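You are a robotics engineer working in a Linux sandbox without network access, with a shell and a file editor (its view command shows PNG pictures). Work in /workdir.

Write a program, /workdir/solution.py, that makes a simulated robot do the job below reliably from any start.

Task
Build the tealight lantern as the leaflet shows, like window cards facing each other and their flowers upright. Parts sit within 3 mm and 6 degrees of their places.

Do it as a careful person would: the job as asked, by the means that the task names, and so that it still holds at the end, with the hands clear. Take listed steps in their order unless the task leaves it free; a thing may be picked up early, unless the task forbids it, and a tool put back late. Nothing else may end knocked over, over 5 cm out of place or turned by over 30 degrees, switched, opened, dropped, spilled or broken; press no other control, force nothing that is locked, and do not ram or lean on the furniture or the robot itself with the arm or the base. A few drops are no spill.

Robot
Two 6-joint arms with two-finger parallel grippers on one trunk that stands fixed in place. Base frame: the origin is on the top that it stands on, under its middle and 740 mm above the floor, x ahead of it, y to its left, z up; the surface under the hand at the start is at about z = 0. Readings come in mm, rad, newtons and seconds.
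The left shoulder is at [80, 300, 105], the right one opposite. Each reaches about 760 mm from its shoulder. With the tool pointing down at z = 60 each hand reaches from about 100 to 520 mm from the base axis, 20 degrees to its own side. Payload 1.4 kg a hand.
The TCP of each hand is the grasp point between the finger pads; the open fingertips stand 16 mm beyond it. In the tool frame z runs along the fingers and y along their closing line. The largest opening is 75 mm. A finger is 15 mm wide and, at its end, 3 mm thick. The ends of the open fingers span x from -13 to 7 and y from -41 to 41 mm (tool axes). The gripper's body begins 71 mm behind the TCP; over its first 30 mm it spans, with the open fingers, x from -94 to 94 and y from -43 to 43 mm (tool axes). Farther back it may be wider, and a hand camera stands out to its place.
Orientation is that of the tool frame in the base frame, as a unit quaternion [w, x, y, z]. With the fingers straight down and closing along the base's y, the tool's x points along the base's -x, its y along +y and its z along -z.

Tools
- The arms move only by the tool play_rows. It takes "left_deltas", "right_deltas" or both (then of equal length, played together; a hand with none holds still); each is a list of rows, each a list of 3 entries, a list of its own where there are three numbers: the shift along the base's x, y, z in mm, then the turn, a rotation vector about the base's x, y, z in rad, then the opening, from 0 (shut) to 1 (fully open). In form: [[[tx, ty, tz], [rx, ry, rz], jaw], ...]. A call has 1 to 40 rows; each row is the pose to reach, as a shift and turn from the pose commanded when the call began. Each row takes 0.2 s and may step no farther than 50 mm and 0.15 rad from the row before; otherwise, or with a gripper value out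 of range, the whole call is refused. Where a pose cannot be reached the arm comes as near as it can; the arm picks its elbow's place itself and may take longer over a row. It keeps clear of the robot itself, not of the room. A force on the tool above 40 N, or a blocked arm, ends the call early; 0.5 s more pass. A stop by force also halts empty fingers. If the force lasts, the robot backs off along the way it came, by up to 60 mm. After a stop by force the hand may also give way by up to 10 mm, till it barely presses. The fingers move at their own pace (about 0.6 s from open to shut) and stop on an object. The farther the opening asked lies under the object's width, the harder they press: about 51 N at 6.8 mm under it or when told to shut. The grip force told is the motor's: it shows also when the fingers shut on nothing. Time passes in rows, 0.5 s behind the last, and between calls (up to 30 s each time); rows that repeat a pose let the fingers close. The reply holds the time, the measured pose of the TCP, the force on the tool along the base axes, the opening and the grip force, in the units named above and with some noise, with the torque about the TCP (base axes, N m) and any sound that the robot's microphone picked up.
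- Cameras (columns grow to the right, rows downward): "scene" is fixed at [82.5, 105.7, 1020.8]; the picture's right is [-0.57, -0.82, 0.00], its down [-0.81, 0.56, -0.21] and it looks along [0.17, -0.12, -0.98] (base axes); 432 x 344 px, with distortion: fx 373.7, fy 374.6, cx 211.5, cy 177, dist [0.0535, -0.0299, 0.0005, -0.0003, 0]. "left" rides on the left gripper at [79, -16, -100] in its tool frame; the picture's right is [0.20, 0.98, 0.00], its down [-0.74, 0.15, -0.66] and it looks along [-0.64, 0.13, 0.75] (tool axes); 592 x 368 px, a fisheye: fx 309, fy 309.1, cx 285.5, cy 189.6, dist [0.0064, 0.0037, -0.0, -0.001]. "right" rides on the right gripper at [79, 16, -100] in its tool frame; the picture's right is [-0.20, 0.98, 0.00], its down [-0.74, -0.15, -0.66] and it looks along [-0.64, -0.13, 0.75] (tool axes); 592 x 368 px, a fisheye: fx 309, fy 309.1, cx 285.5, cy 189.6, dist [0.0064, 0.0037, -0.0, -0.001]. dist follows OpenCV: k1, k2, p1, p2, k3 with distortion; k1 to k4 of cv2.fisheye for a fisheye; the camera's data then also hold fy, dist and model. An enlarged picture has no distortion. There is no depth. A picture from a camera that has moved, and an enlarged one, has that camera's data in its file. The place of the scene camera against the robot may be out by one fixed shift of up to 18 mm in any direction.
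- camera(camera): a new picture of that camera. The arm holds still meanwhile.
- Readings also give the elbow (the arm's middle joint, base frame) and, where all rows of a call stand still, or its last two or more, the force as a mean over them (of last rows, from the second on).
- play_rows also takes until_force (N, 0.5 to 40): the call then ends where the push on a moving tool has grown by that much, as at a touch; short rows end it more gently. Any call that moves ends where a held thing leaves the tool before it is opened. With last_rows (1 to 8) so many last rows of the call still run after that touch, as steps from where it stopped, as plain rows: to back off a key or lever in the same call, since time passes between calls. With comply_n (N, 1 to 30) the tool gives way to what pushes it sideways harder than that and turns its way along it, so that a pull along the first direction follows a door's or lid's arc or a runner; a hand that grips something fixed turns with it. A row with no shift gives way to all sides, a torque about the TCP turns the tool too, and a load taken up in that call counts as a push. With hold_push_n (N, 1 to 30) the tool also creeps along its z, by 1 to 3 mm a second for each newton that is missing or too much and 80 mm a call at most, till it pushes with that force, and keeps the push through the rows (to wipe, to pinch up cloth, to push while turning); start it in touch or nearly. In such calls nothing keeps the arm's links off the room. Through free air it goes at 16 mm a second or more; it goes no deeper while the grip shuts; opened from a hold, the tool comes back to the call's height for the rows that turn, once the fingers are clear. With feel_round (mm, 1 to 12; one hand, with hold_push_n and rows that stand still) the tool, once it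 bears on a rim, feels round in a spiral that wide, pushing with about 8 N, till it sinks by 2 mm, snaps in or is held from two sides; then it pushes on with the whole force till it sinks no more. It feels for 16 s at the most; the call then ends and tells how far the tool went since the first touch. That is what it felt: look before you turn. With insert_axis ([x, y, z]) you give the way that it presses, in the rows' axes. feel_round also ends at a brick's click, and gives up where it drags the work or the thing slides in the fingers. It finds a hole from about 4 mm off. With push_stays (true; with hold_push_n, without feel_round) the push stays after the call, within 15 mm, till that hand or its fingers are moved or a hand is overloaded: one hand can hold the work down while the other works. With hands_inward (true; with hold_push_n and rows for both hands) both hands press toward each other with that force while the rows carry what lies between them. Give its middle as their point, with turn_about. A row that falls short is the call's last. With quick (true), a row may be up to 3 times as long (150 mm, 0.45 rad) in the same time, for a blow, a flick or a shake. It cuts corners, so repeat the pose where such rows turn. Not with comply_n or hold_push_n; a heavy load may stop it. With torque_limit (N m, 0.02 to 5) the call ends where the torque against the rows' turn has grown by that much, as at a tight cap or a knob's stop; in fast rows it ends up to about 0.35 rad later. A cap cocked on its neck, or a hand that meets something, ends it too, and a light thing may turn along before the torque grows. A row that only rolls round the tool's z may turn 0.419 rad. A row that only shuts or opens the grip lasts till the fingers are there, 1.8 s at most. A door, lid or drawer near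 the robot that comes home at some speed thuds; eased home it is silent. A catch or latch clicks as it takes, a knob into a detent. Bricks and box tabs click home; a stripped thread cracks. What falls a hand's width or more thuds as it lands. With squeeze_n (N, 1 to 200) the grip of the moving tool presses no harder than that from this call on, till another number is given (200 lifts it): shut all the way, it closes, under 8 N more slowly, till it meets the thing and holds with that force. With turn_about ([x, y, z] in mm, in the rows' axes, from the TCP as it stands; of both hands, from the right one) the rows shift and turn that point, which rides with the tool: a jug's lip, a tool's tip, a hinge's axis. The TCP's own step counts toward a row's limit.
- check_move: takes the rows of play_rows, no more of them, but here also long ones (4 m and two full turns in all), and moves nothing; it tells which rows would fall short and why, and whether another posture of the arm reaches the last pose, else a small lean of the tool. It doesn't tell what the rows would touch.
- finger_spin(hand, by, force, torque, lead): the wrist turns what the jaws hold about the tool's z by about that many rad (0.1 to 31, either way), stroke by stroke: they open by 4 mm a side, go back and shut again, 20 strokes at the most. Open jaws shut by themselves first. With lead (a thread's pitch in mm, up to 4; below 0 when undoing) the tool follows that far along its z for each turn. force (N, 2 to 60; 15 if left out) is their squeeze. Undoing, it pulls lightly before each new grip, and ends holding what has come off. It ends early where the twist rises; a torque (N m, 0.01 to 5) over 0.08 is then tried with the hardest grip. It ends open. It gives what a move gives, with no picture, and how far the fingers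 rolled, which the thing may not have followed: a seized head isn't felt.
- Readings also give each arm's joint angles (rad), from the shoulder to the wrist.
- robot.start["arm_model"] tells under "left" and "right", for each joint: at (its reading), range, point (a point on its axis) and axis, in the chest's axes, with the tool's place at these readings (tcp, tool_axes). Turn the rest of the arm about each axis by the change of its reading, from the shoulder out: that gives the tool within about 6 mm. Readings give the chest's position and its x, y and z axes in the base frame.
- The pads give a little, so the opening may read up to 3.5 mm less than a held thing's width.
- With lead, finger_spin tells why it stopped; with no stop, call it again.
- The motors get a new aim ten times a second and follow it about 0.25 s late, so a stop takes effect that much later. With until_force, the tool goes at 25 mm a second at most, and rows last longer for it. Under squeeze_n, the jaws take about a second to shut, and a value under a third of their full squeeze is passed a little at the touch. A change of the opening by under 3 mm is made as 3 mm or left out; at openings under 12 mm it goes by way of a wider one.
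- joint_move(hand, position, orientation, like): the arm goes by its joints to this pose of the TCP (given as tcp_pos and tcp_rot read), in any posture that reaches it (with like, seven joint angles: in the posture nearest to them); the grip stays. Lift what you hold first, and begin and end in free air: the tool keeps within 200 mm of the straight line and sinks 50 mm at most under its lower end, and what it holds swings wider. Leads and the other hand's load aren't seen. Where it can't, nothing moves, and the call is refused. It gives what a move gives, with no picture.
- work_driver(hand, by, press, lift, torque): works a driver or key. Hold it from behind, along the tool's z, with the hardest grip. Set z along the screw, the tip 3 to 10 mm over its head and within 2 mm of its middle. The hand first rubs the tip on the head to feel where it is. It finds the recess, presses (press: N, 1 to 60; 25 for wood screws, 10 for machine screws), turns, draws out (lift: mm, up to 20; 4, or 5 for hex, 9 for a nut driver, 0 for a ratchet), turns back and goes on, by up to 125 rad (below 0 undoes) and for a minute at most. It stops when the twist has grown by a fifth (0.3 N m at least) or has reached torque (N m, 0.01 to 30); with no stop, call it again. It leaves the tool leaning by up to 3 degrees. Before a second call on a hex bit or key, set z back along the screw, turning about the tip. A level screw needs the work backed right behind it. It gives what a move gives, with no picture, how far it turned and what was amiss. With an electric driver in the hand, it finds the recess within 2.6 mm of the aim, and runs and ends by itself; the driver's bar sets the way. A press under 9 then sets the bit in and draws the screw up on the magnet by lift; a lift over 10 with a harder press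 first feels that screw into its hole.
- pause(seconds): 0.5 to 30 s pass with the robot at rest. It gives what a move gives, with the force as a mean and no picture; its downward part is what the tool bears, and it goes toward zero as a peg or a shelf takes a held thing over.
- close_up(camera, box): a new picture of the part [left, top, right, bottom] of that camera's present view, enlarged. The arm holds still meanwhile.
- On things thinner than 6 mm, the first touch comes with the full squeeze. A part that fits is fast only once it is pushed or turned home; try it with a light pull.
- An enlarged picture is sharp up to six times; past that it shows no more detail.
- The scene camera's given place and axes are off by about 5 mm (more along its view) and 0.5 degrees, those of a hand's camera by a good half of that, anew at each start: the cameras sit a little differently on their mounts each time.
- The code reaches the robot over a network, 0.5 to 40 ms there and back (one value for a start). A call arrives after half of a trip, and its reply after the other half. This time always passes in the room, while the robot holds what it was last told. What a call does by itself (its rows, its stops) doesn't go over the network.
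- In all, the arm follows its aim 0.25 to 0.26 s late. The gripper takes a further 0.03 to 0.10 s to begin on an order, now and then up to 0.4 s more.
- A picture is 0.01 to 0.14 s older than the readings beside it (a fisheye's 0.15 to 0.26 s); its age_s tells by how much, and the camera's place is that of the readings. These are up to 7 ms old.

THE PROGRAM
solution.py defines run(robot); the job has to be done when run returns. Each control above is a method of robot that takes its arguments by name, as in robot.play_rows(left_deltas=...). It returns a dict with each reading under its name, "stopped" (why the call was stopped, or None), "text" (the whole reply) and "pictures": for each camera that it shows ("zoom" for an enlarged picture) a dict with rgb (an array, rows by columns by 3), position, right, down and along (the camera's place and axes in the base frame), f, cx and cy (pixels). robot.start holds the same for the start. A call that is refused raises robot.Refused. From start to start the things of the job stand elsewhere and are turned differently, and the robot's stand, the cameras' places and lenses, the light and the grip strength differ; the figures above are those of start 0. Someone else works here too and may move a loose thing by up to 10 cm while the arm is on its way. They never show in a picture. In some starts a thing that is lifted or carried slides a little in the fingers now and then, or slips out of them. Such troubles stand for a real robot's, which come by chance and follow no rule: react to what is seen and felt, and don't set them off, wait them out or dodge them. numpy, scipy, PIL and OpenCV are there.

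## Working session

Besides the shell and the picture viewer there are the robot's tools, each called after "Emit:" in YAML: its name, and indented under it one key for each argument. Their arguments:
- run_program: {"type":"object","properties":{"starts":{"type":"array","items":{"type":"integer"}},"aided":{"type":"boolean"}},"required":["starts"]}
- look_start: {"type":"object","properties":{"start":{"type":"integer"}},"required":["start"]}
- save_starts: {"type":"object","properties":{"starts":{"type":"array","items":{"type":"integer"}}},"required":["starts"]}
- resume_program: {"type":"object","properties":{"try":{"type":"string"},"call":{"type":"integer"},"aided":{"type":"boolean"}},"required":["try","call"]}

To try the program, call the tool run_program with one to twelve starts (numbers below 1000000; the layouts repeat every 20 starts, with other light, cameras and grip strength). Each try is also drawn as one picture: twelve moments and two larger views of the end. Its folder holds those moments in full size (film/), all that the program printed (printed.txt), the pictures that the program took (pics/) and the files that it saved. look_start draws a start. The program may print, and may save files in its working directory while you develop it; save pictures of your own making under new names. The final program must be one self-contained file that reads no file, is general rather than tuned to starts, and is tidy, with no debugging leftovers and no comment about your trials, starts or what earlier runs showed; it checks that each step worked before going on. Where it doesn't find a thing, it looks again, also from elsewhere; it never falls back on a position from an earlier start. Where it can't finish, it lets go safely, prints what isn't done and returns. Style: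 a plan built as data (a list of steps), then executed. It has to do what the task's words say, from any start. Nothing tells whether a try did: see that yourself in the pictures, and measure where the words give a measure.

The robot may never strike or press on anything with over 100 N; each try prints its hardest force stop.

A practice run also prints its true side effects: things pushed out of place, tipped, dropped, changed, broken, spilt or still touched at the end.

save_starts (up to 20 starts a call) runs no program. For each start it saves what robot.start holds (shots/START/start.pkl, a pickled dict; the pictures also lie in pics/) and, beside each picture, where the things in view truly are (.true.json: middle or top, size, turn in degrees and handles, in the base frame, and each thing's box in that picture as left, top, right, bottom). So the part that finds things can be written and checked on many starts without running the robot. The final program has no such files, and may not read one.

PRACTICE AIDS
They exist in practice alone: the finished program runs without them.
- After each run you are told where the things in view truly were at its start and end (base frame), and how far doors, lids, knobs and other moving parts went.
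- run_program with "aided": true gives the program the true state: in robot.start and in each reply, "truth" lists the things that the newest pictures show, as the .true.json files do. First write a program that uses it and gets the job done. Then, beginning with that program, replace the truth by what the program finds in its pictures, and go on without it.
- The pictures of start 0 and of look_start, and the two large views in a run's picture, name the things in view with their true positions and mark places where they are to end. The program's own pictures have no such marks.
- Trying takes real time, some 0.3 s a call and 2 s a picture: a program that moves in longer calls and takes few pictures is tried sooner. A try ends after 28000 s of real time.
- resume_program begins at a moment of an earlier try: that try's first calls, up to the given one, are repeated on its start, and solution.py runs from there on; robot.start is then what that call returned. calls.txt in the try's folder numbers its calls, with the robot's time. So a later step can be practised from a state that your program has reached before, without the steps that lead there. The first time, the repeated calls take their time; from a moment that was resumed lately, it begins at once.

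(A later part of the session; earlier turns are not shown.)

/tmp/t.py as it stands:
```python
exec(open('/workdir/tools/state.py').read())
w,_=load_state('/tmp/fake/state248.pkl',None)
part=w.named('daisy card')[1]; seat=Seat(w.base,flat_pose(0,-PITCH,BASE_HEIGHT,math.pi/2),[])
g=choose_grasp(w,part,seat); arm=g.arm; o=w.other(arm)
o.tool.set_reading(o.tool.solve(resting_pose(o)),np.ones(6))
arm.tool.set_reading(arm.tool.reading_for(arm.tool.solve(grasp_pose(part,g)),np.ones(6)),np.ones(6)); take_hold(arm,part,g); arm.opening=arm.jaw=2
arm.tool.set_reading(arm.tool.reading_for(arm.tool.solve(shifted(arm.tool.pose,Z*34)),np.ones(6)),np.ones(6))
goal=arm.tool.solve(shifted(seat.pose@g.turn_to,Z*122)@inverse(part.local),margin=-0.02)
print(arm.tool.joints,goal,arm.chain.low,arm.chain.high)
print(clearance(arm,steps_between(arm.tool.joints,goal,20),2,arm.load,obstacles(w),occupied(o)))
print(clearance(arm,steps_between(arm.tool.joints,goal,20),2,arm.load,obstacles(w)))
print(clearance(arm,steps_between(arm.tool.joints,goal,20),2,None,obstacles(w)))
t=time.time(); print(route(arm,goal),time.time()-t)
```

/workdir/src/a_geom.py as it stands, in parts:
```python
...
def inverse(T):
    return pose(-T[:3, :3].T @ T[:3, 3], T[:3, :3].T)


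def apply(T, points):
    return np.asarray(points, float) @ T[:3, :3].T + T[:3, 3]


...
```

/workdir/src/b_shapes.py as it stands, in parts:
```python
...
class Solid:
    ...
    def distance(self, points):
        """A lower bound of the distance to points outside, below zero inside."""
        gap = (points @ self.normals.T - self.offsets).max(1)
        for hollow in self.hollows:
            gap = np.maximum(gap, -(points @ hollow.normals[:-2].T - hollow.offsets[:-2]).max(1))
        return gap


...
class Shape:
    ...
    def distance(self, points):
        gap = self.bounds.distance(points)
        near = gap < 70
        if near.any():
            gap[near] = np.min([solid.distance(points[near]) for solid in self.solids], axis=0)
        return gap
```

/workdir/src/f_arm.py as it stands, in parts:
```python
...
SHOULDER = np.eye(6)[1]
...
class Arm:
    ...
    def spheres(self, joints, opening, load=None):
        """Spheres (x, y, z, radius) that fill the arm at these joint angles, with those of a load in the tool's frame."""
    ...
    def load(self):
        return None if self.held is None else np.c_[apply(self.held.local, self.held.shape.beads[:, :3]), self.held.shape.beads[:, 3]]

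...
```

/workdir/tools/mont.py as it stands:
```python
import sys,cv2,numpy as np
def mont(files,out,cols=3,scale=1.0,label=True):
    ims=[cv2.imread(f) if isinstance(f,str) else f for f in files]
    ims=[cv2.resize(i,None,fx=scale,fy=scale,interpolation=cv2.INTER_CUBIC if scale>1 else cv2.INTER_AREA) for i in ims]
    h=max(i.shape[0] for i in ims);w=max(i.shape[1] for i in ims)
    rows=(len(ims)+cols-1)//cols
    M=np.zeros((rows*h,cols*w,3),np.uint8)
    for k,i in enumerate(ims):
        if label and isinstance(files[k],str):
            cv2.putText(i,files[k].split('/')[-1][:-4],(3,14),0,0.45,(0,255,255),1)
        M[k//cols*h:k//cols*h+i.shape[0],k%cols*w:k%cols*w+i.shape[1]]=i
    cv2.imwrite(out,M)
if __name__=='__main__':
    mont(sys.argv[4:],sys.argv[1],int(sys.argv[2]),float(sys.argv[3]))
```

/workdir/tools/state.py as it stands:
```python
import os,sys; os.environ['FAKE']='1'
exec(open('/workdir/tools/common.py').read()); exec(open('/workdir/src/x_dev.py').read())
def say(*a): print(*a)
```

Emit:
run_program:
  starts: [1,9,2,3]
  aided: true

```text
start 1: the program ran to its end; ended at 214 s after 160 calls; force stops 0; side effects: lantern post4 is still touched; picture: runs/011_start1/film.png
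truly, at the start (base frame, mm): lantern base middle [315.0, 76.0, 18.0], turned -90.0 degrees; frosted holder middle [434.0, 201.0, 21.0], turned -126.0 degrees; cherry tealight middle [481.0, -28.0, 17.0], turned -32.0 degrees; grooved post middle [275.0, 216.0, 70.0], turned -90.0 degrees; grooved post middle [355.0, 216.0, 70.0], turned -90.0 degrees; grooved post middle [275.0, -64.0, 70.0], turned -90.0 degrees; grooved post middle [355.0, -64.0, 70.0], turned -90.0 degrees; tulip window card middle [250.0, 331.0, 57.0], turned -90.0 degrees; tulip window card middle [250.0, -179.0, 57.0], turned -90.0 degrees; daisy window card middle [315.0, 331.0, 57.0], turned -90.0 degrees; daisy window card middle [315.0, -179.0, 57.0], turned -90.0 degrees; square frame middle [432.0, 358.0, 15.0], turned -117.0 degrees; lantern roof middle [431.0, -221.0, 39.0], turned 5.0 degrees; blue project board middle [350.0, 76.0, 11.0], turned -90.0 degrees; leaflet middle [634.0, 50.0, 133.0], turned -90.0 degrees
truly, at the end (base frame, mm): lantern base middle [315.0, 76.0, 18.0], turned -90.0 degrees; frosted holder middle [314.0, 77.0, 36.0], turned 175.0 degrees; cherry tealight middle [316.0, 78.0, 36.0], turned -52.0 degrees; grooved post middle [275.0, 216.0, 70.0], turned -90.0 degrees; grooved post middle [357.0, 118.0, 76.0], turned -90.0 degrees; grooved post middle [275.0, -64.0, 70.0], turned -90.0 degrees; grooved post middle [358.0, 35.0, 87.0], turned 1.0 degrees; tulip window card middle [253.0, 331.0, 57.0], turned -90.0 degrees; daisy window card middle [318.0, 331.0, 57.0], turned -90.0 degrees; daisy window card middle [318.0, -179.0, 57.0], turned -90.0 degrees; square frame middle [432.0, 358.0, 15.0], turned -117.0 degrees; lantern roof middle [431.0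, -221.0, 39.0], turned 5.0 degrees; blue project board middle [350.0, 76.0, 11.0], turned -90.0 degrees; leaflet middle [634.0, 50.0, 133.0], turned -90.0 degrees

start 9: the program ran to its end; ended at 335 s after 253 calls; force stops 0; side effects: lantern post3 is still touched; picture: runs/011_start9/film.png
truly, at the start (base frame, mm): lantern base middle [266.0, -37.0, 18.0], turned -90.0 degrees; frosted holder middle [407.0, -36.0, 21.0], turned 54.0 degrees; cherry tealight middle [432.0, -120.0, 17.0], turned -132.0 degrees; grooved post middle [225.0, 103.0, 70.0], turned -90.0 degrees; grooved post middle [305.0, 104.0, 70.0], turned -90.0 degrees; grooved post middle [227.0, -177.0, 70.0], turned -90.0 degrees; grooved post middle [307.0, -176.0, 70.0], turned -90.0 degrees; tulip window card middle [200.0, 218.0, 57.0], turned -90.0 degrees; tulip window card middle [204.0, -292.0, 57.0], turned -90.0 degrees; daisy window card middle [265.0, 218.0, 57.0], turned -90.0 degrees; daisy window card middle [269.0, -292.0, 57.0], turned -90.0 degrees; square frame middle [371.0, 291.0, 15.0], turned 169.0 degrees; lantern roof middle [359.0, -279.0, 39.0], turned -102.0 degrees; blue project board middle [301.0, -36.0, 11.0], turned -90.0 degrees; leaflet middle [584.0, -50.0, 133.0], turned -90.0 degrees
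truly, at the end (base frame, mm): lantern base middle [266.0, -37.0, 18.0], turned -90.0 degrees; frosted holder middle [267.0, -36.0, 36.0], turned 134.0 degrees; cherry tealight middle [267.0, -35.0, 36.0], turned 139.0 degrees; grooved post middle [224.0, 5.0, 76.0], turned -90.0 degrees; grooved post middle [308.0, 6.0, 76.0], turned 180.0 degrees; grooved post middle [224.0, -78.0, 91.0], turned 0.0 degrees; grooved post middle [309.0, -78.0, 76.0], turned -89.0 degrees; tulip window card middle [204.0, 218.0, 57.0], turned -90.0 degrees; tulip window card middle [208.0, -292.0, 57.0], turned -90.0 degrees; daisy window card middle [269.0, 218.0, 57.0], turned -90.0 degrees; daisy window card middle [273.0, -292.0, 57.0], turned -90.0 degrees; square frame middle [371.0, 291.0, 15.0], turned 169.0 degrees; lantern roof middle [359.0, -279.0, 39.0], turned -102.0 degrees; blue project board middle [301.0, -36.0, 11.0], turned -90.0 degrees; leaflet middle [584.0, -50.0, 133.0], turned -90.0 degrees

start 2: the program ran to its end; ended at 204 s after 162 calls; force stops 0; side effects: lantern post2 is still touched; picture: runs/011_start2/film.png
truly, at the start (base frame, mm): lantern base middle [326.0, -50.0, 18.0], turned -90.0 degrees; frosted holder middle [470.0, -22.0, 21.0], turned 165.0 degrees; cherry tealight middle [489.0, 71.0, 17.0], turned 40.0 degrees; grooved post middle [286.0, 90.0, 70.0], turned -90.0 degrees; grooved post middle [366.0, 90.0, 70.0], turned -90.0 degrees; grooved post middle [286.0, -190.0, 70.0], turned -90.0 degrees; grooved post middle [366.0, -190.0, 70.0], turned -90.0 degrees; tulip window card middle [262.0, 205.0, 57.0], turned -90.0 degrees; tulip window card middle [262.0, -305.0, 57.0], turned -90.0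 degrees; daisy window card middle [327.0, 205.0, 57.0], turned -90.0 degrees; daisy window card middle [327.0, -305.0, 57.0], turned -90.0 degrees; square frame middle [428.0, 201.0, 15.0], turned -79.0 degrees; lantern roof middle [456.0, -275.0, 39.0], turned -90.0 degrees; blue project board middle [361.0, -50.0, 11.0], turned -90.0 degrees; leaflet middle [634.0, -50.0, 133.0], turned -90.0 degrees
truly, at the end (base frame, mm): lantern base middle [326.0, -50.0, 18.0], turned -90.0 degrees; frosted holder middle [325.0, -50.0, 36.0], turned -154.0 degrees; cherry tealight middle [327.0, -51.0, 35.0], turned -19.0 degrees; grooved post middle [286.0, 90.0, 69.0], turned -90.0 degrees; grooved post middle [371.0, -8.0, 88.0], turned 0.0 degrees; grooved post middle [286.0, -190.0, 69.0], turned -90.0 degrees; grooved post middle [366.0, -190.0, 69.0], turned -90.0 degrees; tulip window card middle [265.0, 205.0, 57.0], turned -90.0 degrees; tulip window card middle [266.0, -305.0, 56.0], turned -90.0 degrees; daisy window card middle [331.0, 205.0, 56.0], turned -90.0 degrees; daisy window card middle [331.0, -305.0, 56.0], turned -90.0 degrees; square frame middle [428.0, 201.0, 14.0], turned -79.0 degrees; lantern roof middle [456.0, -275.0, 38.0], turned -90.0 degrees; blue project board middle [361.0, -50.0, 11.0], turned -90.0 degrees; leaflet middle [634.0, -50.0, 133.0], turned -90.0 degrees

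start 3: the program ran to its end; ended at 158 s after 115 calls; force stops 0; side effects: lantern post2 is still touched; picture: runs/011_start3/film.png
truly, at the start (base frame, mm): lantern base middle [270.0, 75.0, 18.0], turned -90.0 degrees; frosted holder middle [392.0, 27.0, 21.0], turned 157.0 degrees; cherry tealight middle [381.0, -57.0, 17.0], turned 2.0 degrees; grooved post middle [231.0, 215.0, 70.0], turned -90.0 degrees; grooved post middle [311.0, 214.0, 70.0], turned -90.0 degrees; grooved post middle [308.0, -66.0, 70.0], turned -90.0 degrees; tulip window card middle [207.0, 330.0, 57.0], turned -90.0 degrees; tulip window card middle [203.0, -180.0, 57.0], turned -90.0 degrees; daisy window card middle [272.0, 330.0, 57.0], turned -90.0 degrees; daisy window card middle [268.0, -180.0, 57.0], turned -90.0 degrees; square frame middle [353.0, 297.0, 15.0], turned 9.0 degrees; lantern roof middle [388.0, -233.0, 39.0], turned 59.0 degrees; blue project board middle [305.0, 74.0, 11.0], turned -90.0 degrees; leaflet middle [584.0, 50.0, 133.0], turned -90.0 degrees
truly, at the end (base frame, mm): lantern base middle [270.0, 75.0, 18.0], turned -91.0 degrees; frosted holder middle [269.0, 75.0, 36.0], turned 95.0 degrees; cherry tealight middle [272.0, 76.0, 36.0], turned 24.0 degrees; grooved post middle [231.0, 215.0, 70.0], turned -90.0 degrees; grooved post middle [314.0, 116.0, 84.0], turned -92.0 degrees; grooved post middle [229.0, -65.0, 70.0], turned -90.0 degrees; grooved post middle [309.0, -66.0, 70.0], turned -90.0 degrees; tulip window card middle [210.0, 330.0, 57.0], turned -90.0 degrees; tulip window card middle [206.0, -180.0, 57.0], turned -90.0 degrees; daisy window card middle [276.0, 330.0, 57.0], turned -90.0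 degrees; daisy window card middle [271.0, -180.0, 57.0], turned -90.0 degrees; square frame middle [353.0, 297.0, 15.0], turned 9.0 degrees; lantern roof middle [388.0, -233.0, 39.0], turned 59.0 degrees; blue project board middle [305.0, 74.0, 11.0], turned -90.0 degrees; leaflet middle [584.0, 50.0, 133.0], turned -90.0 degrees
```

```bash
cd /workdir && for s in 3 2; do echo == $s; grep -v "look\|  at \| off \|close\|File\|\^\^" runs/011_start$s/dev.txt | cut -c1-110 | tail -48; done; for s in 1 9; do grep "sunk\|Trouble\|Error" runs/011_start$s/dev.txt; done
```

```text
== 3
24 51s   aim gap 2.5 [-1.57  0.78 -4.41] [-6.25 -1.82]
26 52s     tap [ 6.16 -2.8  -1.66] [-0.98  0.34  0.7   8.   -3.   -2.49]
26 52s   aim gap 2.9 [ 0.74 -0.48 -3.18] [-10.73 -11.8 ]
28 54s     tap [-3.45  0.52 -1.31] [-1.24  0.78  0.4  -6.86  0.56 -2.38]
28 54s   aim gap 2.6 [-0.76  0.4  -2.69] [-6.44 -6.39]
30 55s     tap [ 2.98 -1.38 -1.33] [-0.5   0.44  0.28  0.05 -1.37 -1.77]
30 55s   aim gap 2.7 [-0.5   0.44 -1.37] [-5.73 -7.64]
32 58s   sunk 5.00457555165479 [-0.9, 1.1, 1.1]
34 59s   down [-0.61  0.25 -0.13  1.46  2.06  0.99] [1.5, -1.8, 1.2]
38 64s done holder [-1.    0.18  0.24  2.97  0.1   4.65]
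38 64s grasp tealight right merit 23.8 lean 0
41 74s grasp tealight right merit 24.1 lean 0
51 86s   opening 36.2 58.4
53 90s   held [  1.29  -0.12  -0.59 -10.48 -12.99  -5.57] 36.2 0.9022352831254157
57 96s   aim gap 4.3 [ 0.46 -0.77 -4.18] [ 6.75 -9.62]
59 98s   sunk 4.897341418381341 [-0.3, -0.7, 1.1]
60 98s   aim gap 3.9 [-0.15  0.08 -4.22] [ 19.34 -13.32]
60 98s   down [  0.11  -0.09  16.73 -23.37  -2.47   4.16] [-0.3, -0.7, 1.1]
64 104s done tealight [  0.08   2.43   3.24  10.14  16.33 -28.06]
64 104s grasp post left merit 25.5 lean 15
78 123s   opening 15.2 58.3
80 126s   held [  1.28  -0.3   -5.93  -3.35   4.13 -25.95] 15.2 0.7652028790060718
84 132s   aim gap 6.5 [ 3.29 -3.18  3.91] [-22.94 -21.13]
86 133s   aim gap 6.4 [ 3.11 -2.97  1.91] [-20.77 -19.45]
88 135s   aim gap 6.4 [ 2.89 -2.8  -0.71] [-20.15 -19.06]
90 137s   aim gap 6.5 [ 2.85 -2.77  2.92] [-18.46 -20.42]
92 139s   aim gap 6.5 [ 2.79 -2.63  2.44] [-17.91 -19.71]
94 140s   aim gap 2.2 [3.52 0.17 0.02] [ -5.1  -19.39]
96 142s   aim gap 2.2 [ 3.49  0.17 -0.57] [ -5.54 -20.39]
98 144s     tap [-8.15  8.04 -1.9 ] [ 0.06 -0.55  0.46 -0.48 -1.5  -2.98]
98 144s   aim gap 2.3 [3.59 0.1  1.95] [ -5.28 -20.52]
100 145s   aim gap 2.7 [3.54 0.02 2.17] [ -7.22 -19.91]
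102 147s   aim gap 3.0 [3.57 0.02 1.63] [ -6.88 -19.32]
104 149s   aim gap 3.2 [ 3.61 -0.05  1.1 ] [ -7.15 -19.63]
106 150s   aim gap 3.3 [ 3.62 -0.06  2.98] [ -6.34 -19.01]
108 152s   aim gap 3.1 [ 3.5  -0.06  2.88] [ -7.23 -19.1 ]
110 153s   aim gap 3.1 [ 3.5  -0.11  3.25] [ -7.41 -19.09]
112 155s   aim gap 2.6 [ 3.41 -0.05  2.94] [ -7.63 -19.01]
114 156s     tap [-7.98  7.88  1.4 ] [-0.17  1.48 -1.46  1.27 -0.38 -0.14]
114 156s   aim gap 2.6 [ 3.48 -0.07  2.83] [ -8.2 -20.1]
115 158s Traceback (most recent call last):
    if i>=first: fit_part(world,part,seat()); save_state(world,i+1)
    insert(world, arm, seat)
    gap = aim_at(world, arm, eyes, seat, height, np.multiply(allowed, 0.7 if attempt else 1))
    raise Trouble(f"the {part.name} does not come to lie over its place")
<run_path>.Trouble: the post does not come to lie over its place

115 158s pics 51
== 2
103 153s   aim gap 5.4 [ 0.54 -0.76  0.39] [-15.83 -11.1 ]
105 155s     tap [-2.58  0.    0.79] [-0.1  -0.12 -0.04 -0.94  0.13  0.76]
105 155s   aim gap 5.4 [ 0.33 -0.47 -0.52] [-14.98 -10.36]
107 156s     tap [-1.69  0.    0.  ] [-0.15 -0.11 -0.04 -0.06  0.11  0.12]
107 156s   aim gap 5.5 [ 0.31 -0.45 -0.67] [-15.07  -9.94]
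109 158s     tap [-1.64  0.    0.  ] [-0.13 -0.13 -0.05 -0.53  0.06  0.03]
109 158s   aim gap 5.6 [ 0.2  -0.32 -1.21] [-14.87  -9.2 ]
111 160s   sunk -3.273862232433295 [-3.4, 2.6, 2.5]
112 160s   aim gap 3.3 [ 0.17 -0.21 -0.76] [-15.88 -10.92]
114 162s   sunk -3.4468587648732836 [-1.6, 1.3, 3.0]
118 168s   aim gap 1.4 [-1.99  3.15  9.07] [ 18.57 -13.01]
120 171s   aim gap 0.8 [-1.05 -3.47 -5.63] [-32.05  -0.85]
122 173s   aim gap 7.5 [ 3.14  1.24 -8.74] [-14.33  -9.75]
124 174s     tap [ -5.79   9.69 -11.13] [  0.05   0.06  -0.04 -13.59   4.54 -15.55]
124 174s   aim gap 8.1 [-0.79  2.46  6.28] [-14.85   1.64]
126 176s   aim gap 3.8 [-0.29 -0.43 -8.59] [-5.   -8.95]
129 178s     tap [-1.59 -3.49 -7.27] [-9.8   0.24  0.77 -4.98 -7.34 -3.8 ]
129 178s   aim gap 1.9 [-1.55  4.41 15.31] [ 29.2  -16.43]
131 180s   aim gap 7.3 [  1.16  -3.16 -19.82] [-35.17  -7.19]
133 182s   aim gap 3.2 [1.65 1.21 1.51] [-5.87 -5.03]
135 184s     tap [-0.93  7.62 -0.71] [-0.02 -0.21 -0.27 -1.28  6.88 -4.15]
135 184s   aim gap 3.5 [-0.   -0.02  4.16] [-11.1   -0.17]
137 186s   sunk -3.257509174056345 [-2.5, 3.1, 2.1]
139 186s   aim gap 1.2 [-2.18  1.88 15.59] [ 7.35 -0.96]
141 188s     tap [11.    1.79 12.  ] [ 0.18 -0.78  0.67  1.58  2.9  13.32]
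141 188s   aim gap 0.6 [-2.6   0.22 -0.59] [-4.01  4.2 ]
143 190s   aim gap 4.8 [-0.23 -0.41  4.4 ] [-9.24 -7.24]
145 191s     tap [ 0.42 -0.7   4.69] [ 0.36 -0.6  -0.12  0.83 -3.42  6.71]
145 191s   aim gap 4.8 [0.7  0.72 0.89] [-4.63 -9.79]
147 193s     tap [0.   3.74 0.  ] [-0.29 -0.18 -0.04 -0.15  4.93 -0.12]
147 193s   aim gap 8.1 [  2.14  -0.32 -12.93] [-14.05  -9.59]
150 195s   aim gap 1.6 [-1.82  1.64  6.35] [ 12.53 -12.07]
152 197s     tap [8.21 0.42 5.78] [-0.3  -0.34  1.81  1.76  0.21  0.96]
152 197s   aim gap 3.2 [ 0.64 -0.71 -4.67] [ -4.29 -17.87]
154 198s     tap [-3.55 -0.94 -4.12] [-0.13 -0.18 -0.11 -3.16  0.19 -3.63]
154 198s   aim gap 3.7 [ 0.03 -0.26 -2.03] [ -4.72 -13.19]
156 200s   sunk -3.3085252001441425 [-1.1, 1.5, 2.5]
158 200s   aim gap 1.1 [-1.9   1.02  7.81] [  8.22 -11.68]
160 202s     tap [ 7.39 -0.99  7.72] [ 0.22 -0.39  0.53  0.05  1.62  5.06]
160 202s   aim gap 3.0 [-0.07 -0.17 -3.84] [ -3.49 -15.1 ]
162 204s   sunk -3.3182557102731387 [-2.3, 5.0, 2.3]
162 204s Traceback (most recent call last):
    if i>=first: fit_part(world,part,seat()); save_state(world,i+1)
    insert(world, arm, seat)
    raise Trouble(f"the {part.name} does not go in")
<run_path>.Trouble: the post does not go in

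162 204s pics 80
28 51s   sunk 4.7936240551061875 [-0.7, 0.5, 1.1]
56 92s   sunk 6.515744655643733 [-1.7, -2.0, 0.5]
109 156s   sunk 3.6105712962091303 [-1.8, 0.6, 0.2]
    raise Trouble(f"the {part.name} does not come to lie over its place")
<run_path>.Trouble: the post does not come to lie over its place
32 51s   sunk 5.209069413488221 [-1.1, -1.6, 1.6]
64 104s   sunk 4.219435436522364 [0.3, -0.1, 0.9]
100 152s   sunk 4.094048858591899 [-3.0, 2.4, -0.3]
136 194s   sunk 4.184005364742163 [-0.6, -0.8, 0.6]
160 229s   sunk 3.424201448690953 [0.2, 1.1, 0.6]
190 271s   sunk -5.314668564884403 [-1.7, -3.1, 8.1]
215 292s   sunk -5.184234367868431 [-1.0, -1.9, 8.0]
    raise Trouble(f"the {part.name} does not come to lie over its place")
<run_path>.Trouble: the post does not come to lie over its place
```

```bash
cd /workdir && python tools/mont.py /tmp/m.png 3 0.9 runs/011_start3/o096.jpg runs/011_start2/o111.jpg runs/011_start2/o137.jpg runs/011_start2/o139.jpg runs/011_start9/o190.jpg $(ls runs/011_start1/o1*.jpg | tail -1); awk '$1>=118' runs/011_start1/dev.txt | grep -v "look\|  at \| off \|close\|File\|\^\^" | cut -c1-110;  awk '$1>=172 && $1<=192' runs/011_start9/dev.txt | grep -v "  at \|close\|File\|\^\^" | cut -c1-130
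```

```text
123 177s   opening 15.2 51.5
125 180s   held [-0.21  0.04 -1.67 -3.21 24.96  7.14] 15.2 0.7774860358628873
129 188s   aim gap 2.9 [1.17 0.76 6.6 ] [ 5.12 -6.42]
131 190s     tap [ 0.   -6.16 -4.75] [ 2.29 -0.86  2.36 -1.16 -0.28 -0.92]
131 190s   aim gap 2.7 [1.42 0.67 5.52] [ 3.78 -5.71]
133 192s     tap [-1.21 -6.31 -3.65] [ 1.46  0.    0.29  0.04 -1.7  -3.29]
133 192s   aim gap 2.9 [1.43 0.69 3.07] [ 1.77 -5.93]
135 193s     tap [-1.55 -5.9  -1.4 ] [ 1.13 -0.01  0.18 -0.07 -0.05  0.04]
135 193s   aim gap 3.0 [1.49 0.64 3.5 ] [ 0.83 -5.95]
137 195s     tap [-1.72 -5.99 -1.79] [ 1.17 -0.04  0.15 -0.04 -0.18 -1.02]
137 195s   aim gap 3.0 [1.52 0.65 2.8 ] [ 0.06 -5.72]
139 196s     tap [-1.85 -5.94 -1.12] [ 1.1  -0.08  0.11 -0.13 -0.17 -0.51]
139 196s   aim gap 3.1 [1.51 0.67 2.41] [-0.54 -5.66]
141 198s     tap [-1.85 -5.9  -0.76] [ 1.29 -0.09  0.09 -0.07 -0.23 -0.68]
141 198s   aim gap 3.1 [1.49 0.68 1.65] [-1.06 -5.64]
143 200s     tap [-1.91 -5.74  0.  ] [ 1.41 -0.11  0.06 -0.15 -0.06 -0.08]
143 200s   aim gap 3.1 [1.48 0.69 1.55] [-1.44 -5.67]
145 201s     tap [-1.86 -5.71  0.  ] [ 1.53 -0.12  0.04 -0.06 -0.05 -0.05]
145 201s   aim gap 3.2 [1.47 0.68 1.52] [-1.76 -5.76]
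147 203s     tap [-1.87 -5.66  0.  ] [ 1.7  -0.21  0.09 -0.11 -0.72  0.02]
147 203s   aim gap 3.2 [1.43 0.62 1.56] [-2.3  -6.29]
149 205s     tap [-1.89 -5.43  0.  ] [ 0.45 -0.19 -0.05  0.63 -0.06 -0.08]
149 205s   aim gap 3.3 [1.59 0.51 1.48] [-1.98 -6.7 ]
151 206s     tap [-2.45 -5.52  0.  ] [-0.5  -1.02  1.6  -1.33 -0.28 -0.01]
151 206s   aim gap 3.2 [1.47 0.51 1.26] [-2.85 -6.47]
153 208s     tap [-2.21 -5.16  0.  ] [-0.22 -0.03 -0.05  0.16 -0.15 -0.05]
153 208s   aim gap 3.2 [1.48 0.48 1.17] [-2.87 -6.69]
155 210s     tap [-2.31 -5.1   0.  ] [-0.04 -0.05 -0.01  0.04 -0.25 -0.04]
155 210s   aim gap 3.2 [1.45 0.45 1.04] [-2.98 -6.92]
157 211s     tap [-2.33 -4.93  0.  ] [-0.35 -0.04 -0.02  0.19 -0.67 -0.09]
157 211s   aim gap 3.3 [1.45 0.38 1.02] [-3.17 -7.54]
159 213s     tap [-2.43 -4.73  0.  ] [-0.02 -0.09  0.01 -0.28 -0.17  0.05]
159 213s   aim gap 3.3 [1.33 0.4  0.83] [-3.42 -7.56]
160 214s Traceback (most recent call last):
    if i>=first: fit_part(world,part,seat()); save_state(world,i+1)
    insert(world, arm, seat)
    gap = aim_at(world, arm, eyes, seat, height, np.multiply(allowed, 0.7 if attempt else 1))
    raise Trouble(f"the {part.name} does not come to lie over its place")
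<run_path>.Trouble: the post does not come to lie over its place
160 214s pics 71
173 250s   look r bas:90 boa:93 hol:85 tea:85 roo:89 pos:84 pos:62 *pos:62 pos:58 tul:10 dai:12
175 251s   look r bas:91 boa:93 hol:86 tea:84 roo:83 pos:83 pos:58 *pos:62 pos:61 tul:11 dai:12
176 253s   opening 15.2 58.8
178 256s   look r bas:94 boa:93 hol:86 tea:93 fra:80 roo:94 pos:78 pos:81 *pos:73 pos:66 tul:9 dai:17
178 256s   held [-0.02  0.27 -0.36 -3.25 -7.12 15.61] 15.2 0.7329654207721024
180 261s   look r *bas:98 boa:95 hol:94 tea:89 fra:89 pos:87 pos:90 *pos:63 pos:83
180 261s     off [-2.43 -3.86 48.77 -5.99  2.65 -8.58] sd [0.07 0.2  0.34 3.95 1.   6.49]
182 264s   look r *bas:97 boa:93 hol:95 tea:88 pos:82 pos:81 *pos:61 pos:72
182 264s     off [-1.01 -0.39 17.8  -0.71  4.67 -7.14] sd [0.06 0.16 0.27 2.97 0.82 4.63]
182 264s   aim gap 5.8 [ 2.38 -0.54  7.44] [ 22.3  -13.46]
184 266s   look r *bas:97 boa:98 hol:94 tea:89 pos:79 pos:78 *pos:61 pos:70
184 266s     off [-0.74 -0.44 17.61 -0.39  6.27 -3.19] sd [0.06 0.14 0.23 2.48 0.7  3.78]
184 266s     tap [-5.84 -5.07 -5.94] [ 0.04 -0.27 -0.25  0.23 -0.81 -3.63]
184 266s   aim gap 5.6 [ 2.06 -0.45  3.48] [ 23.29 -13.35]
186 268s   look r *bas:97 boa:93 hol:95 tea:87 pos:80 pos:80 *pos:62 pos:75
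186 268s     off [ 3.   -2.56 17.73 -6.33 -3.73 -0.16] sd [0.06 0.13 0.2  2.18 0.64 3.28]
186 268s     tap [-5.36 -3.86 -2.49] [  0.09  -0.4   -0.03 -12.26  -1.82  -0.54]
186 268s   aim gap 5.7 [-1.68  1.66  0.45] [13.57 -7.17]
188 269s   look r *bas:97 boa:96 hol:94 tea:88 pos:79 pos:79 *pos:64 pos:75
188 269s     off [ 1.6  -1.05 17.58 -1.46  0.53 -0.49] sd [0.05 0.12 0.19 1.98 0.6  2.94]
188 269s     tap [ 6.89 -1.29  0.  ] [-0.09 -0.08 -0.02  6.07 -1.47 -0.15]
188 269s   aim gap 5.6 [-0.29  0.17  0.77] [ 17.35 -11.91]
190 271s   look r *bas:96 boa:91 hol:95 tea:89 pos:81 pos:89 *pos:65 pos:71
190 271s     off [ 1.97 -1.28 17.31  2.9   6.42 -0.57] sd [0.05 0.11 0.18 1.83 0.6  2.69]
190 271s   sunk -5.314668564884403 [-1.7, -3.1, 8.1]
191 271s   look r *bas:96 boa:89 hol:90 tea:87 pos:79 pos:88 *pos:65 pos:69
191 271s     off [ 2.   -1.31 17.32  3.1   6.93 -0.33] sd [0.04 0.1  0.16 1.7  0.53 2.48]
191 271s   aim gap 5.3 [-0.76  0.47  0.59] [ 22.78 -16.01]
```

View /tmp/m.png

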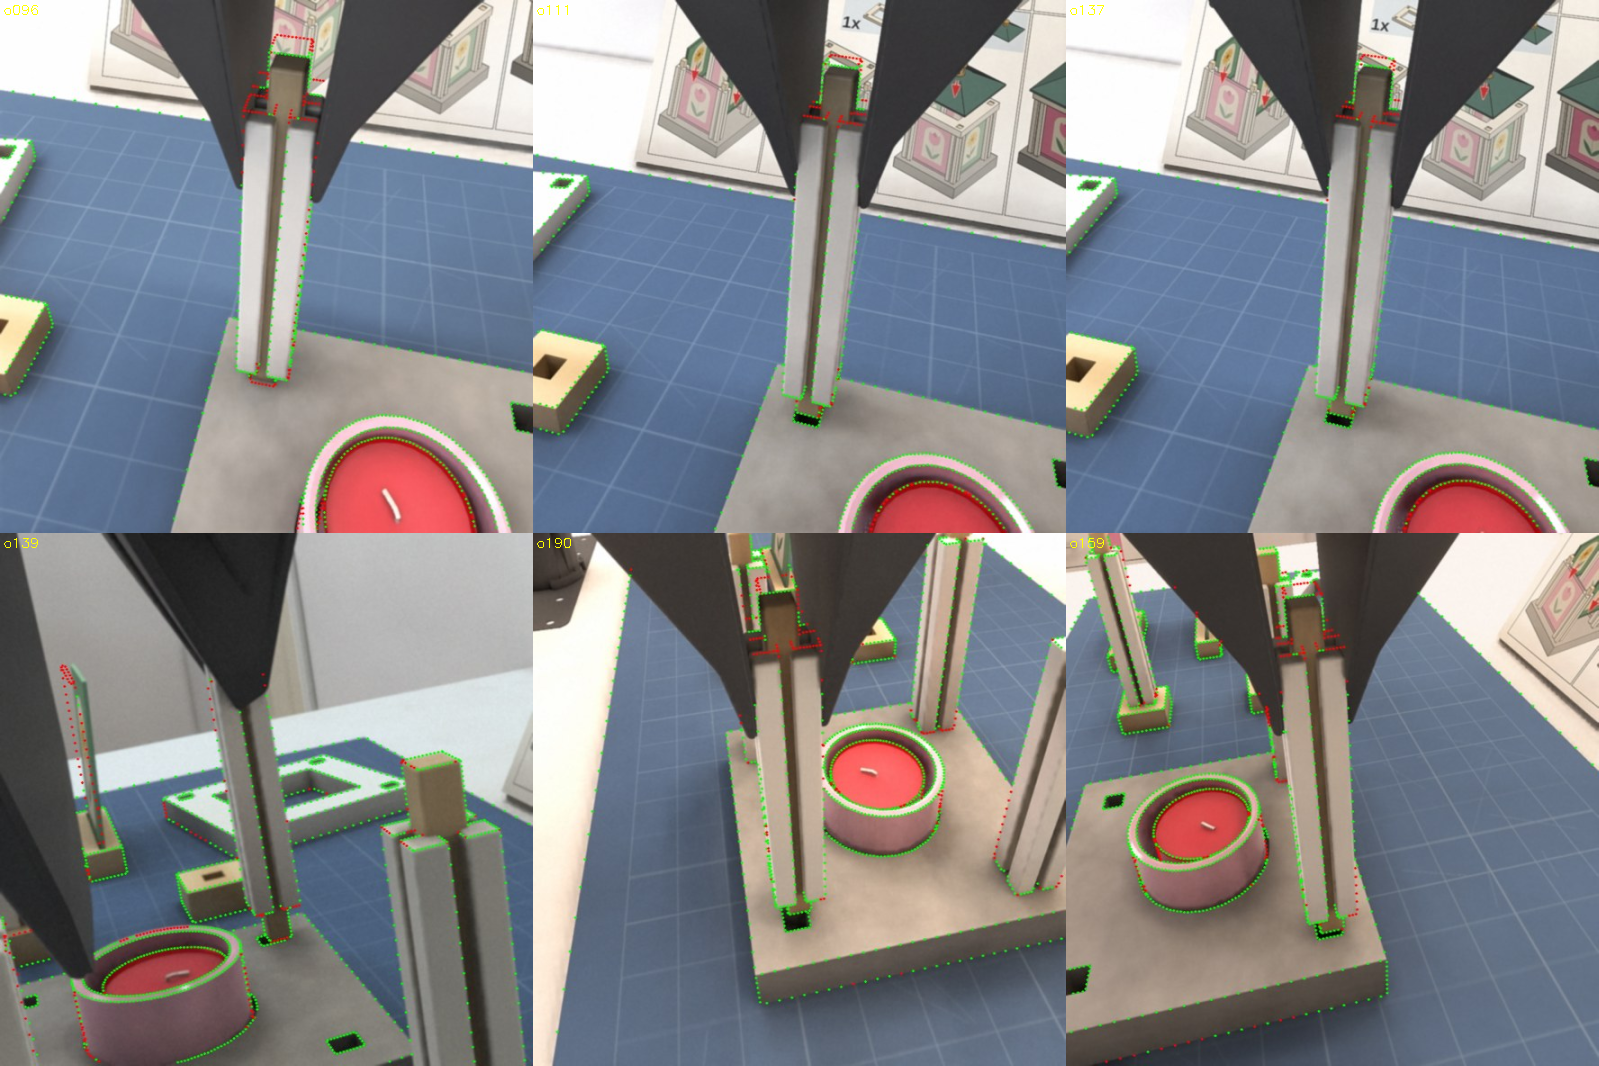

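```bash
cd /workdir && for s in 1 2 3 9; do echo $s $(grep -o "\*tea:[0-9]*\|\*hol:[0-9]*" runs/011_start$s/dev.txt | tr -d '*' | tr '\n' ' '); done; grep "\*tea" runs/011_start1/dev.txt | cut -c1-4 | tr '\n' ' '; grep "\*tea" runs/011_start3/dev.txt | cut -c1-4 | tr '\n' ' '; python tools/mont.py /tmp/m.png 4 0.7 $(for s in 1 3; do grep "\*tea" runs/011_start$s/dev.txt | awk -v s=$s '{printf "runs/011_start%d/o%03d.jpg\n", s, $1}' | sed -n '2p;4p;7p;$p'; done)
```

```text
1 hol:94 hol:91 hol:84 hol:70 hol:55 hol:54 hol:53 hol:50 hol:67 hol:68 hol:90 tea:84 tea:83 tea:70 tea:70 tea:75 tea:78 tea:86 hol:91 tea:68 hol:87 tea:50 hol:64 tea:76 hol:70 tea:81 hol:86 tea:72 hol:93 tea:82
2 hol:90 hol:77 hol:74 hol:75 hol:77 hol:78 hol:53 hol:59 hol:54 hol:55 hol:53 hol:55 hol:66 hol:70 hol:90 tea:86 tea:90 tea:81 tea:81 tea:73 tea:79 tea:83 hol:77 tea:85 hol:79 tea:56 hol:80 tea:57 hol:74 tea:55 hol:80 tea:78 hol:74 tea:78 hol:86 tea:63 hol:87 tea:84
3 hol:92 hol:89 hol:88 hol:74 hol:56 hol:63 hol:59 hol:59 hol:63 hol:62 hol:71 hol:79 hol:89 tea:91 tea:90 tea:90 tea:83 tea:83 tea:90 hol:80 tea:62 hol:77 tea:49 hol:80 tea:50 hol:80 tea:50 hol:91 tea:79
9 hol:96 hol:90 hol:87 hol:89 hol:88 hol:57 hol:53 hol:58 hol:52 hol:52 hol:58 hol:75 hol:67 hol:82 tea:90 tea:0 tea:83 tea:64 tea:55 tea:60 tea:77 hol:63 tea:75 hol:55 tea:58 hol:65 tea:71 hol:73 tea:71 hol:63 tea:59 hol:76 tea:87
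37 7 39 7 41 7 43 7 45 7 47 7 50 8 52 8 54 9 56 9 57 9 59 9 63 9 41 7 44 7 46 8 48 8 50 8 53 9 55 9 57 9 59 9 60 9 64 1 
```

View /tmp/m.png

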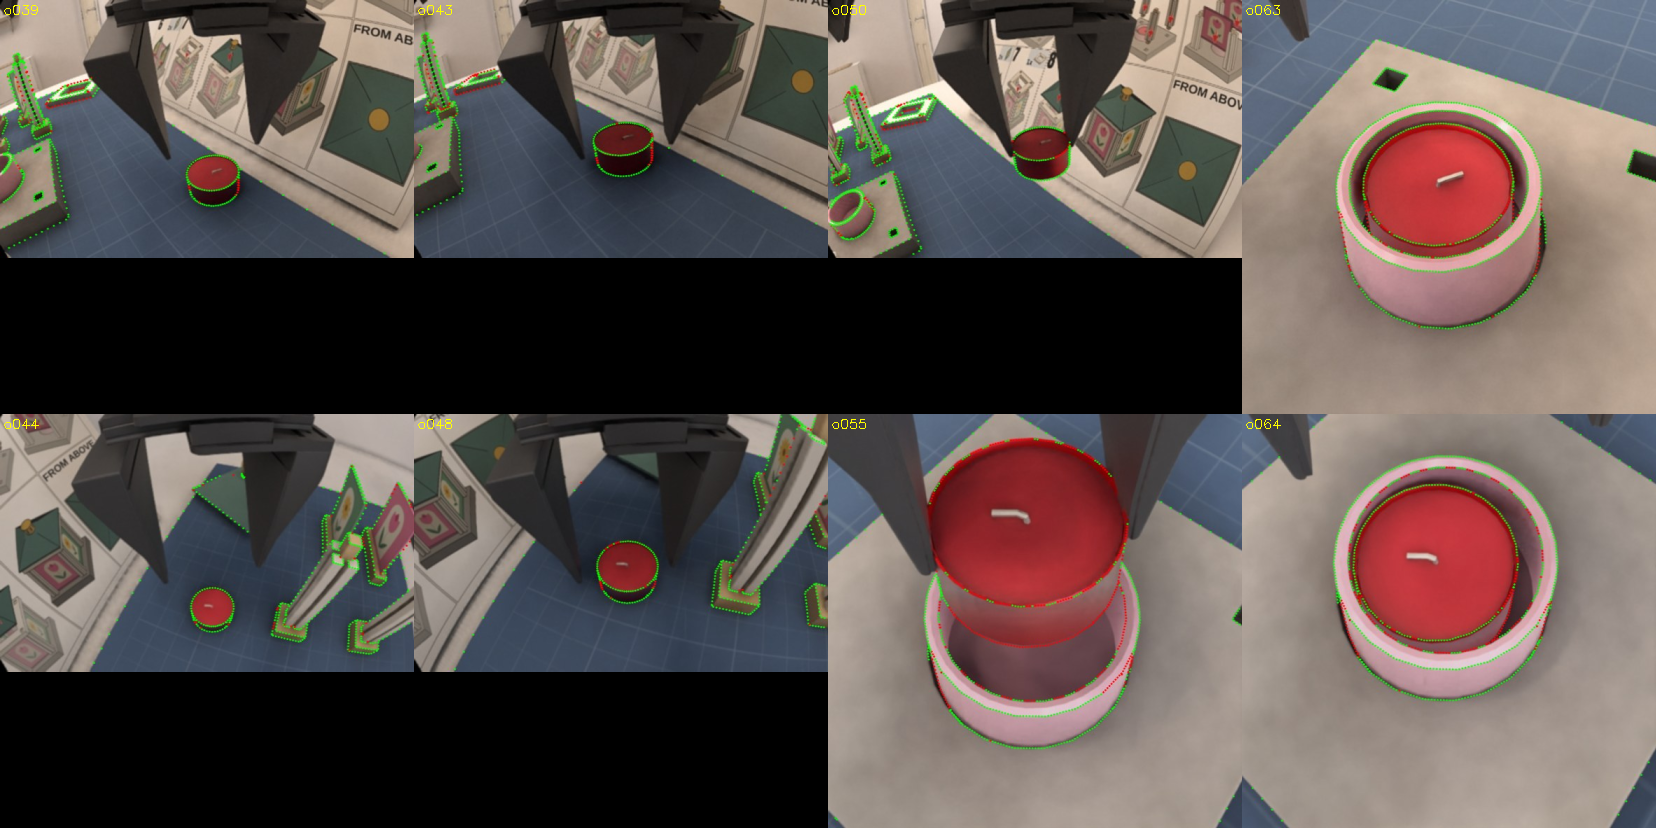

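```bash
cd /workdir && export OMP_NUM_THREADS=1 OPENBLAS_NUM_THREADS=1; df -h /workdir | tail -1; python - <<'E'
import json
for t in json.load(open('/workdir/shots/9/pics/000_scene.true.json'))['things']: print(t['name'],t['size'],t['foot_top_z'])
E
cat >> /tmp/t.py <<'E'
E
sed -i 's/^t=time.time().*//' /tmp/t.py; cat >> /tmp/t.py <<'E'
for q in (arm.tool.joints,goal):
  for lift in (0,.02,.05,.12,.25):
    s=arm.spheres(q-SHOULDER*lift,2,arm.load)
    print(lift,[(b.name,round((b.shape.distance(apply(inverse(b.pose),s[:,:3]))-s[:,3]).min())) for b in w.bodies if b is not part and (b.shape.distance(apply(inverse(b.pose),s[:,:3]))-s[:,3]).min()<30])
E
python /tmp/t.py | tail -10
```

```text
/dev/vda        252G  2.1G   80G   3% /
lantern base [116.0, 116.0, 20.0] [8.0, 28.0]
frosted holder [50.0, 50.0, 26.0] [8.0, 34.0]
cherry tealight [38.0, 38.0, 17.0] [8.0, 25.0]
grooved post [16.0, 16.0, 120.0] [10.0, 130.0]
grooved post [16.0, 16.0, 120.0] [10.0, 130.0]
grooved post [16.0, 16.0, 120.0] [10.0, 130.0]
grooved post [16.0, 16.0, 120.0] [10.0, 130.0]
tulip window card [75.0, 2.0, 94.0] [10.0, 104.0]
tulip window card [75.0, 2.0, 94.0] [10.0, 104.0]
daisy window card [75.0, 2.0, 94.0] [10.0, 104.0]
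daisy window card [75.0, 2.0, 94.0] [10.0, 104.0]
square frame [104.0, 104.0, 13.0] [8.0, 21.0]
lantern roof [112.0, 112.0, 61.0] [8.0, 69.0]
blue project board [780.0, 320.0, 22.0] [0.0, 22.0]
leaflet [420.0, 193.0, 265.0] [0.0, 265.0]
0 [('board', 20), ('roof', 18)]
0.02 [('board', 24), ('roof', 15)]
0.05 [('board', 29), ('roof', 13)]
0.12 [('roof', 24)]
0.25 []
0 [('post', 14), ('post', 14), ('tulip card', 27), ('tulip card', 28)]
0.02 [('post', 19), ('post', 20)]
0.05 [('post', 27), ('post', 29)]
0.12 []
0.25 []
```

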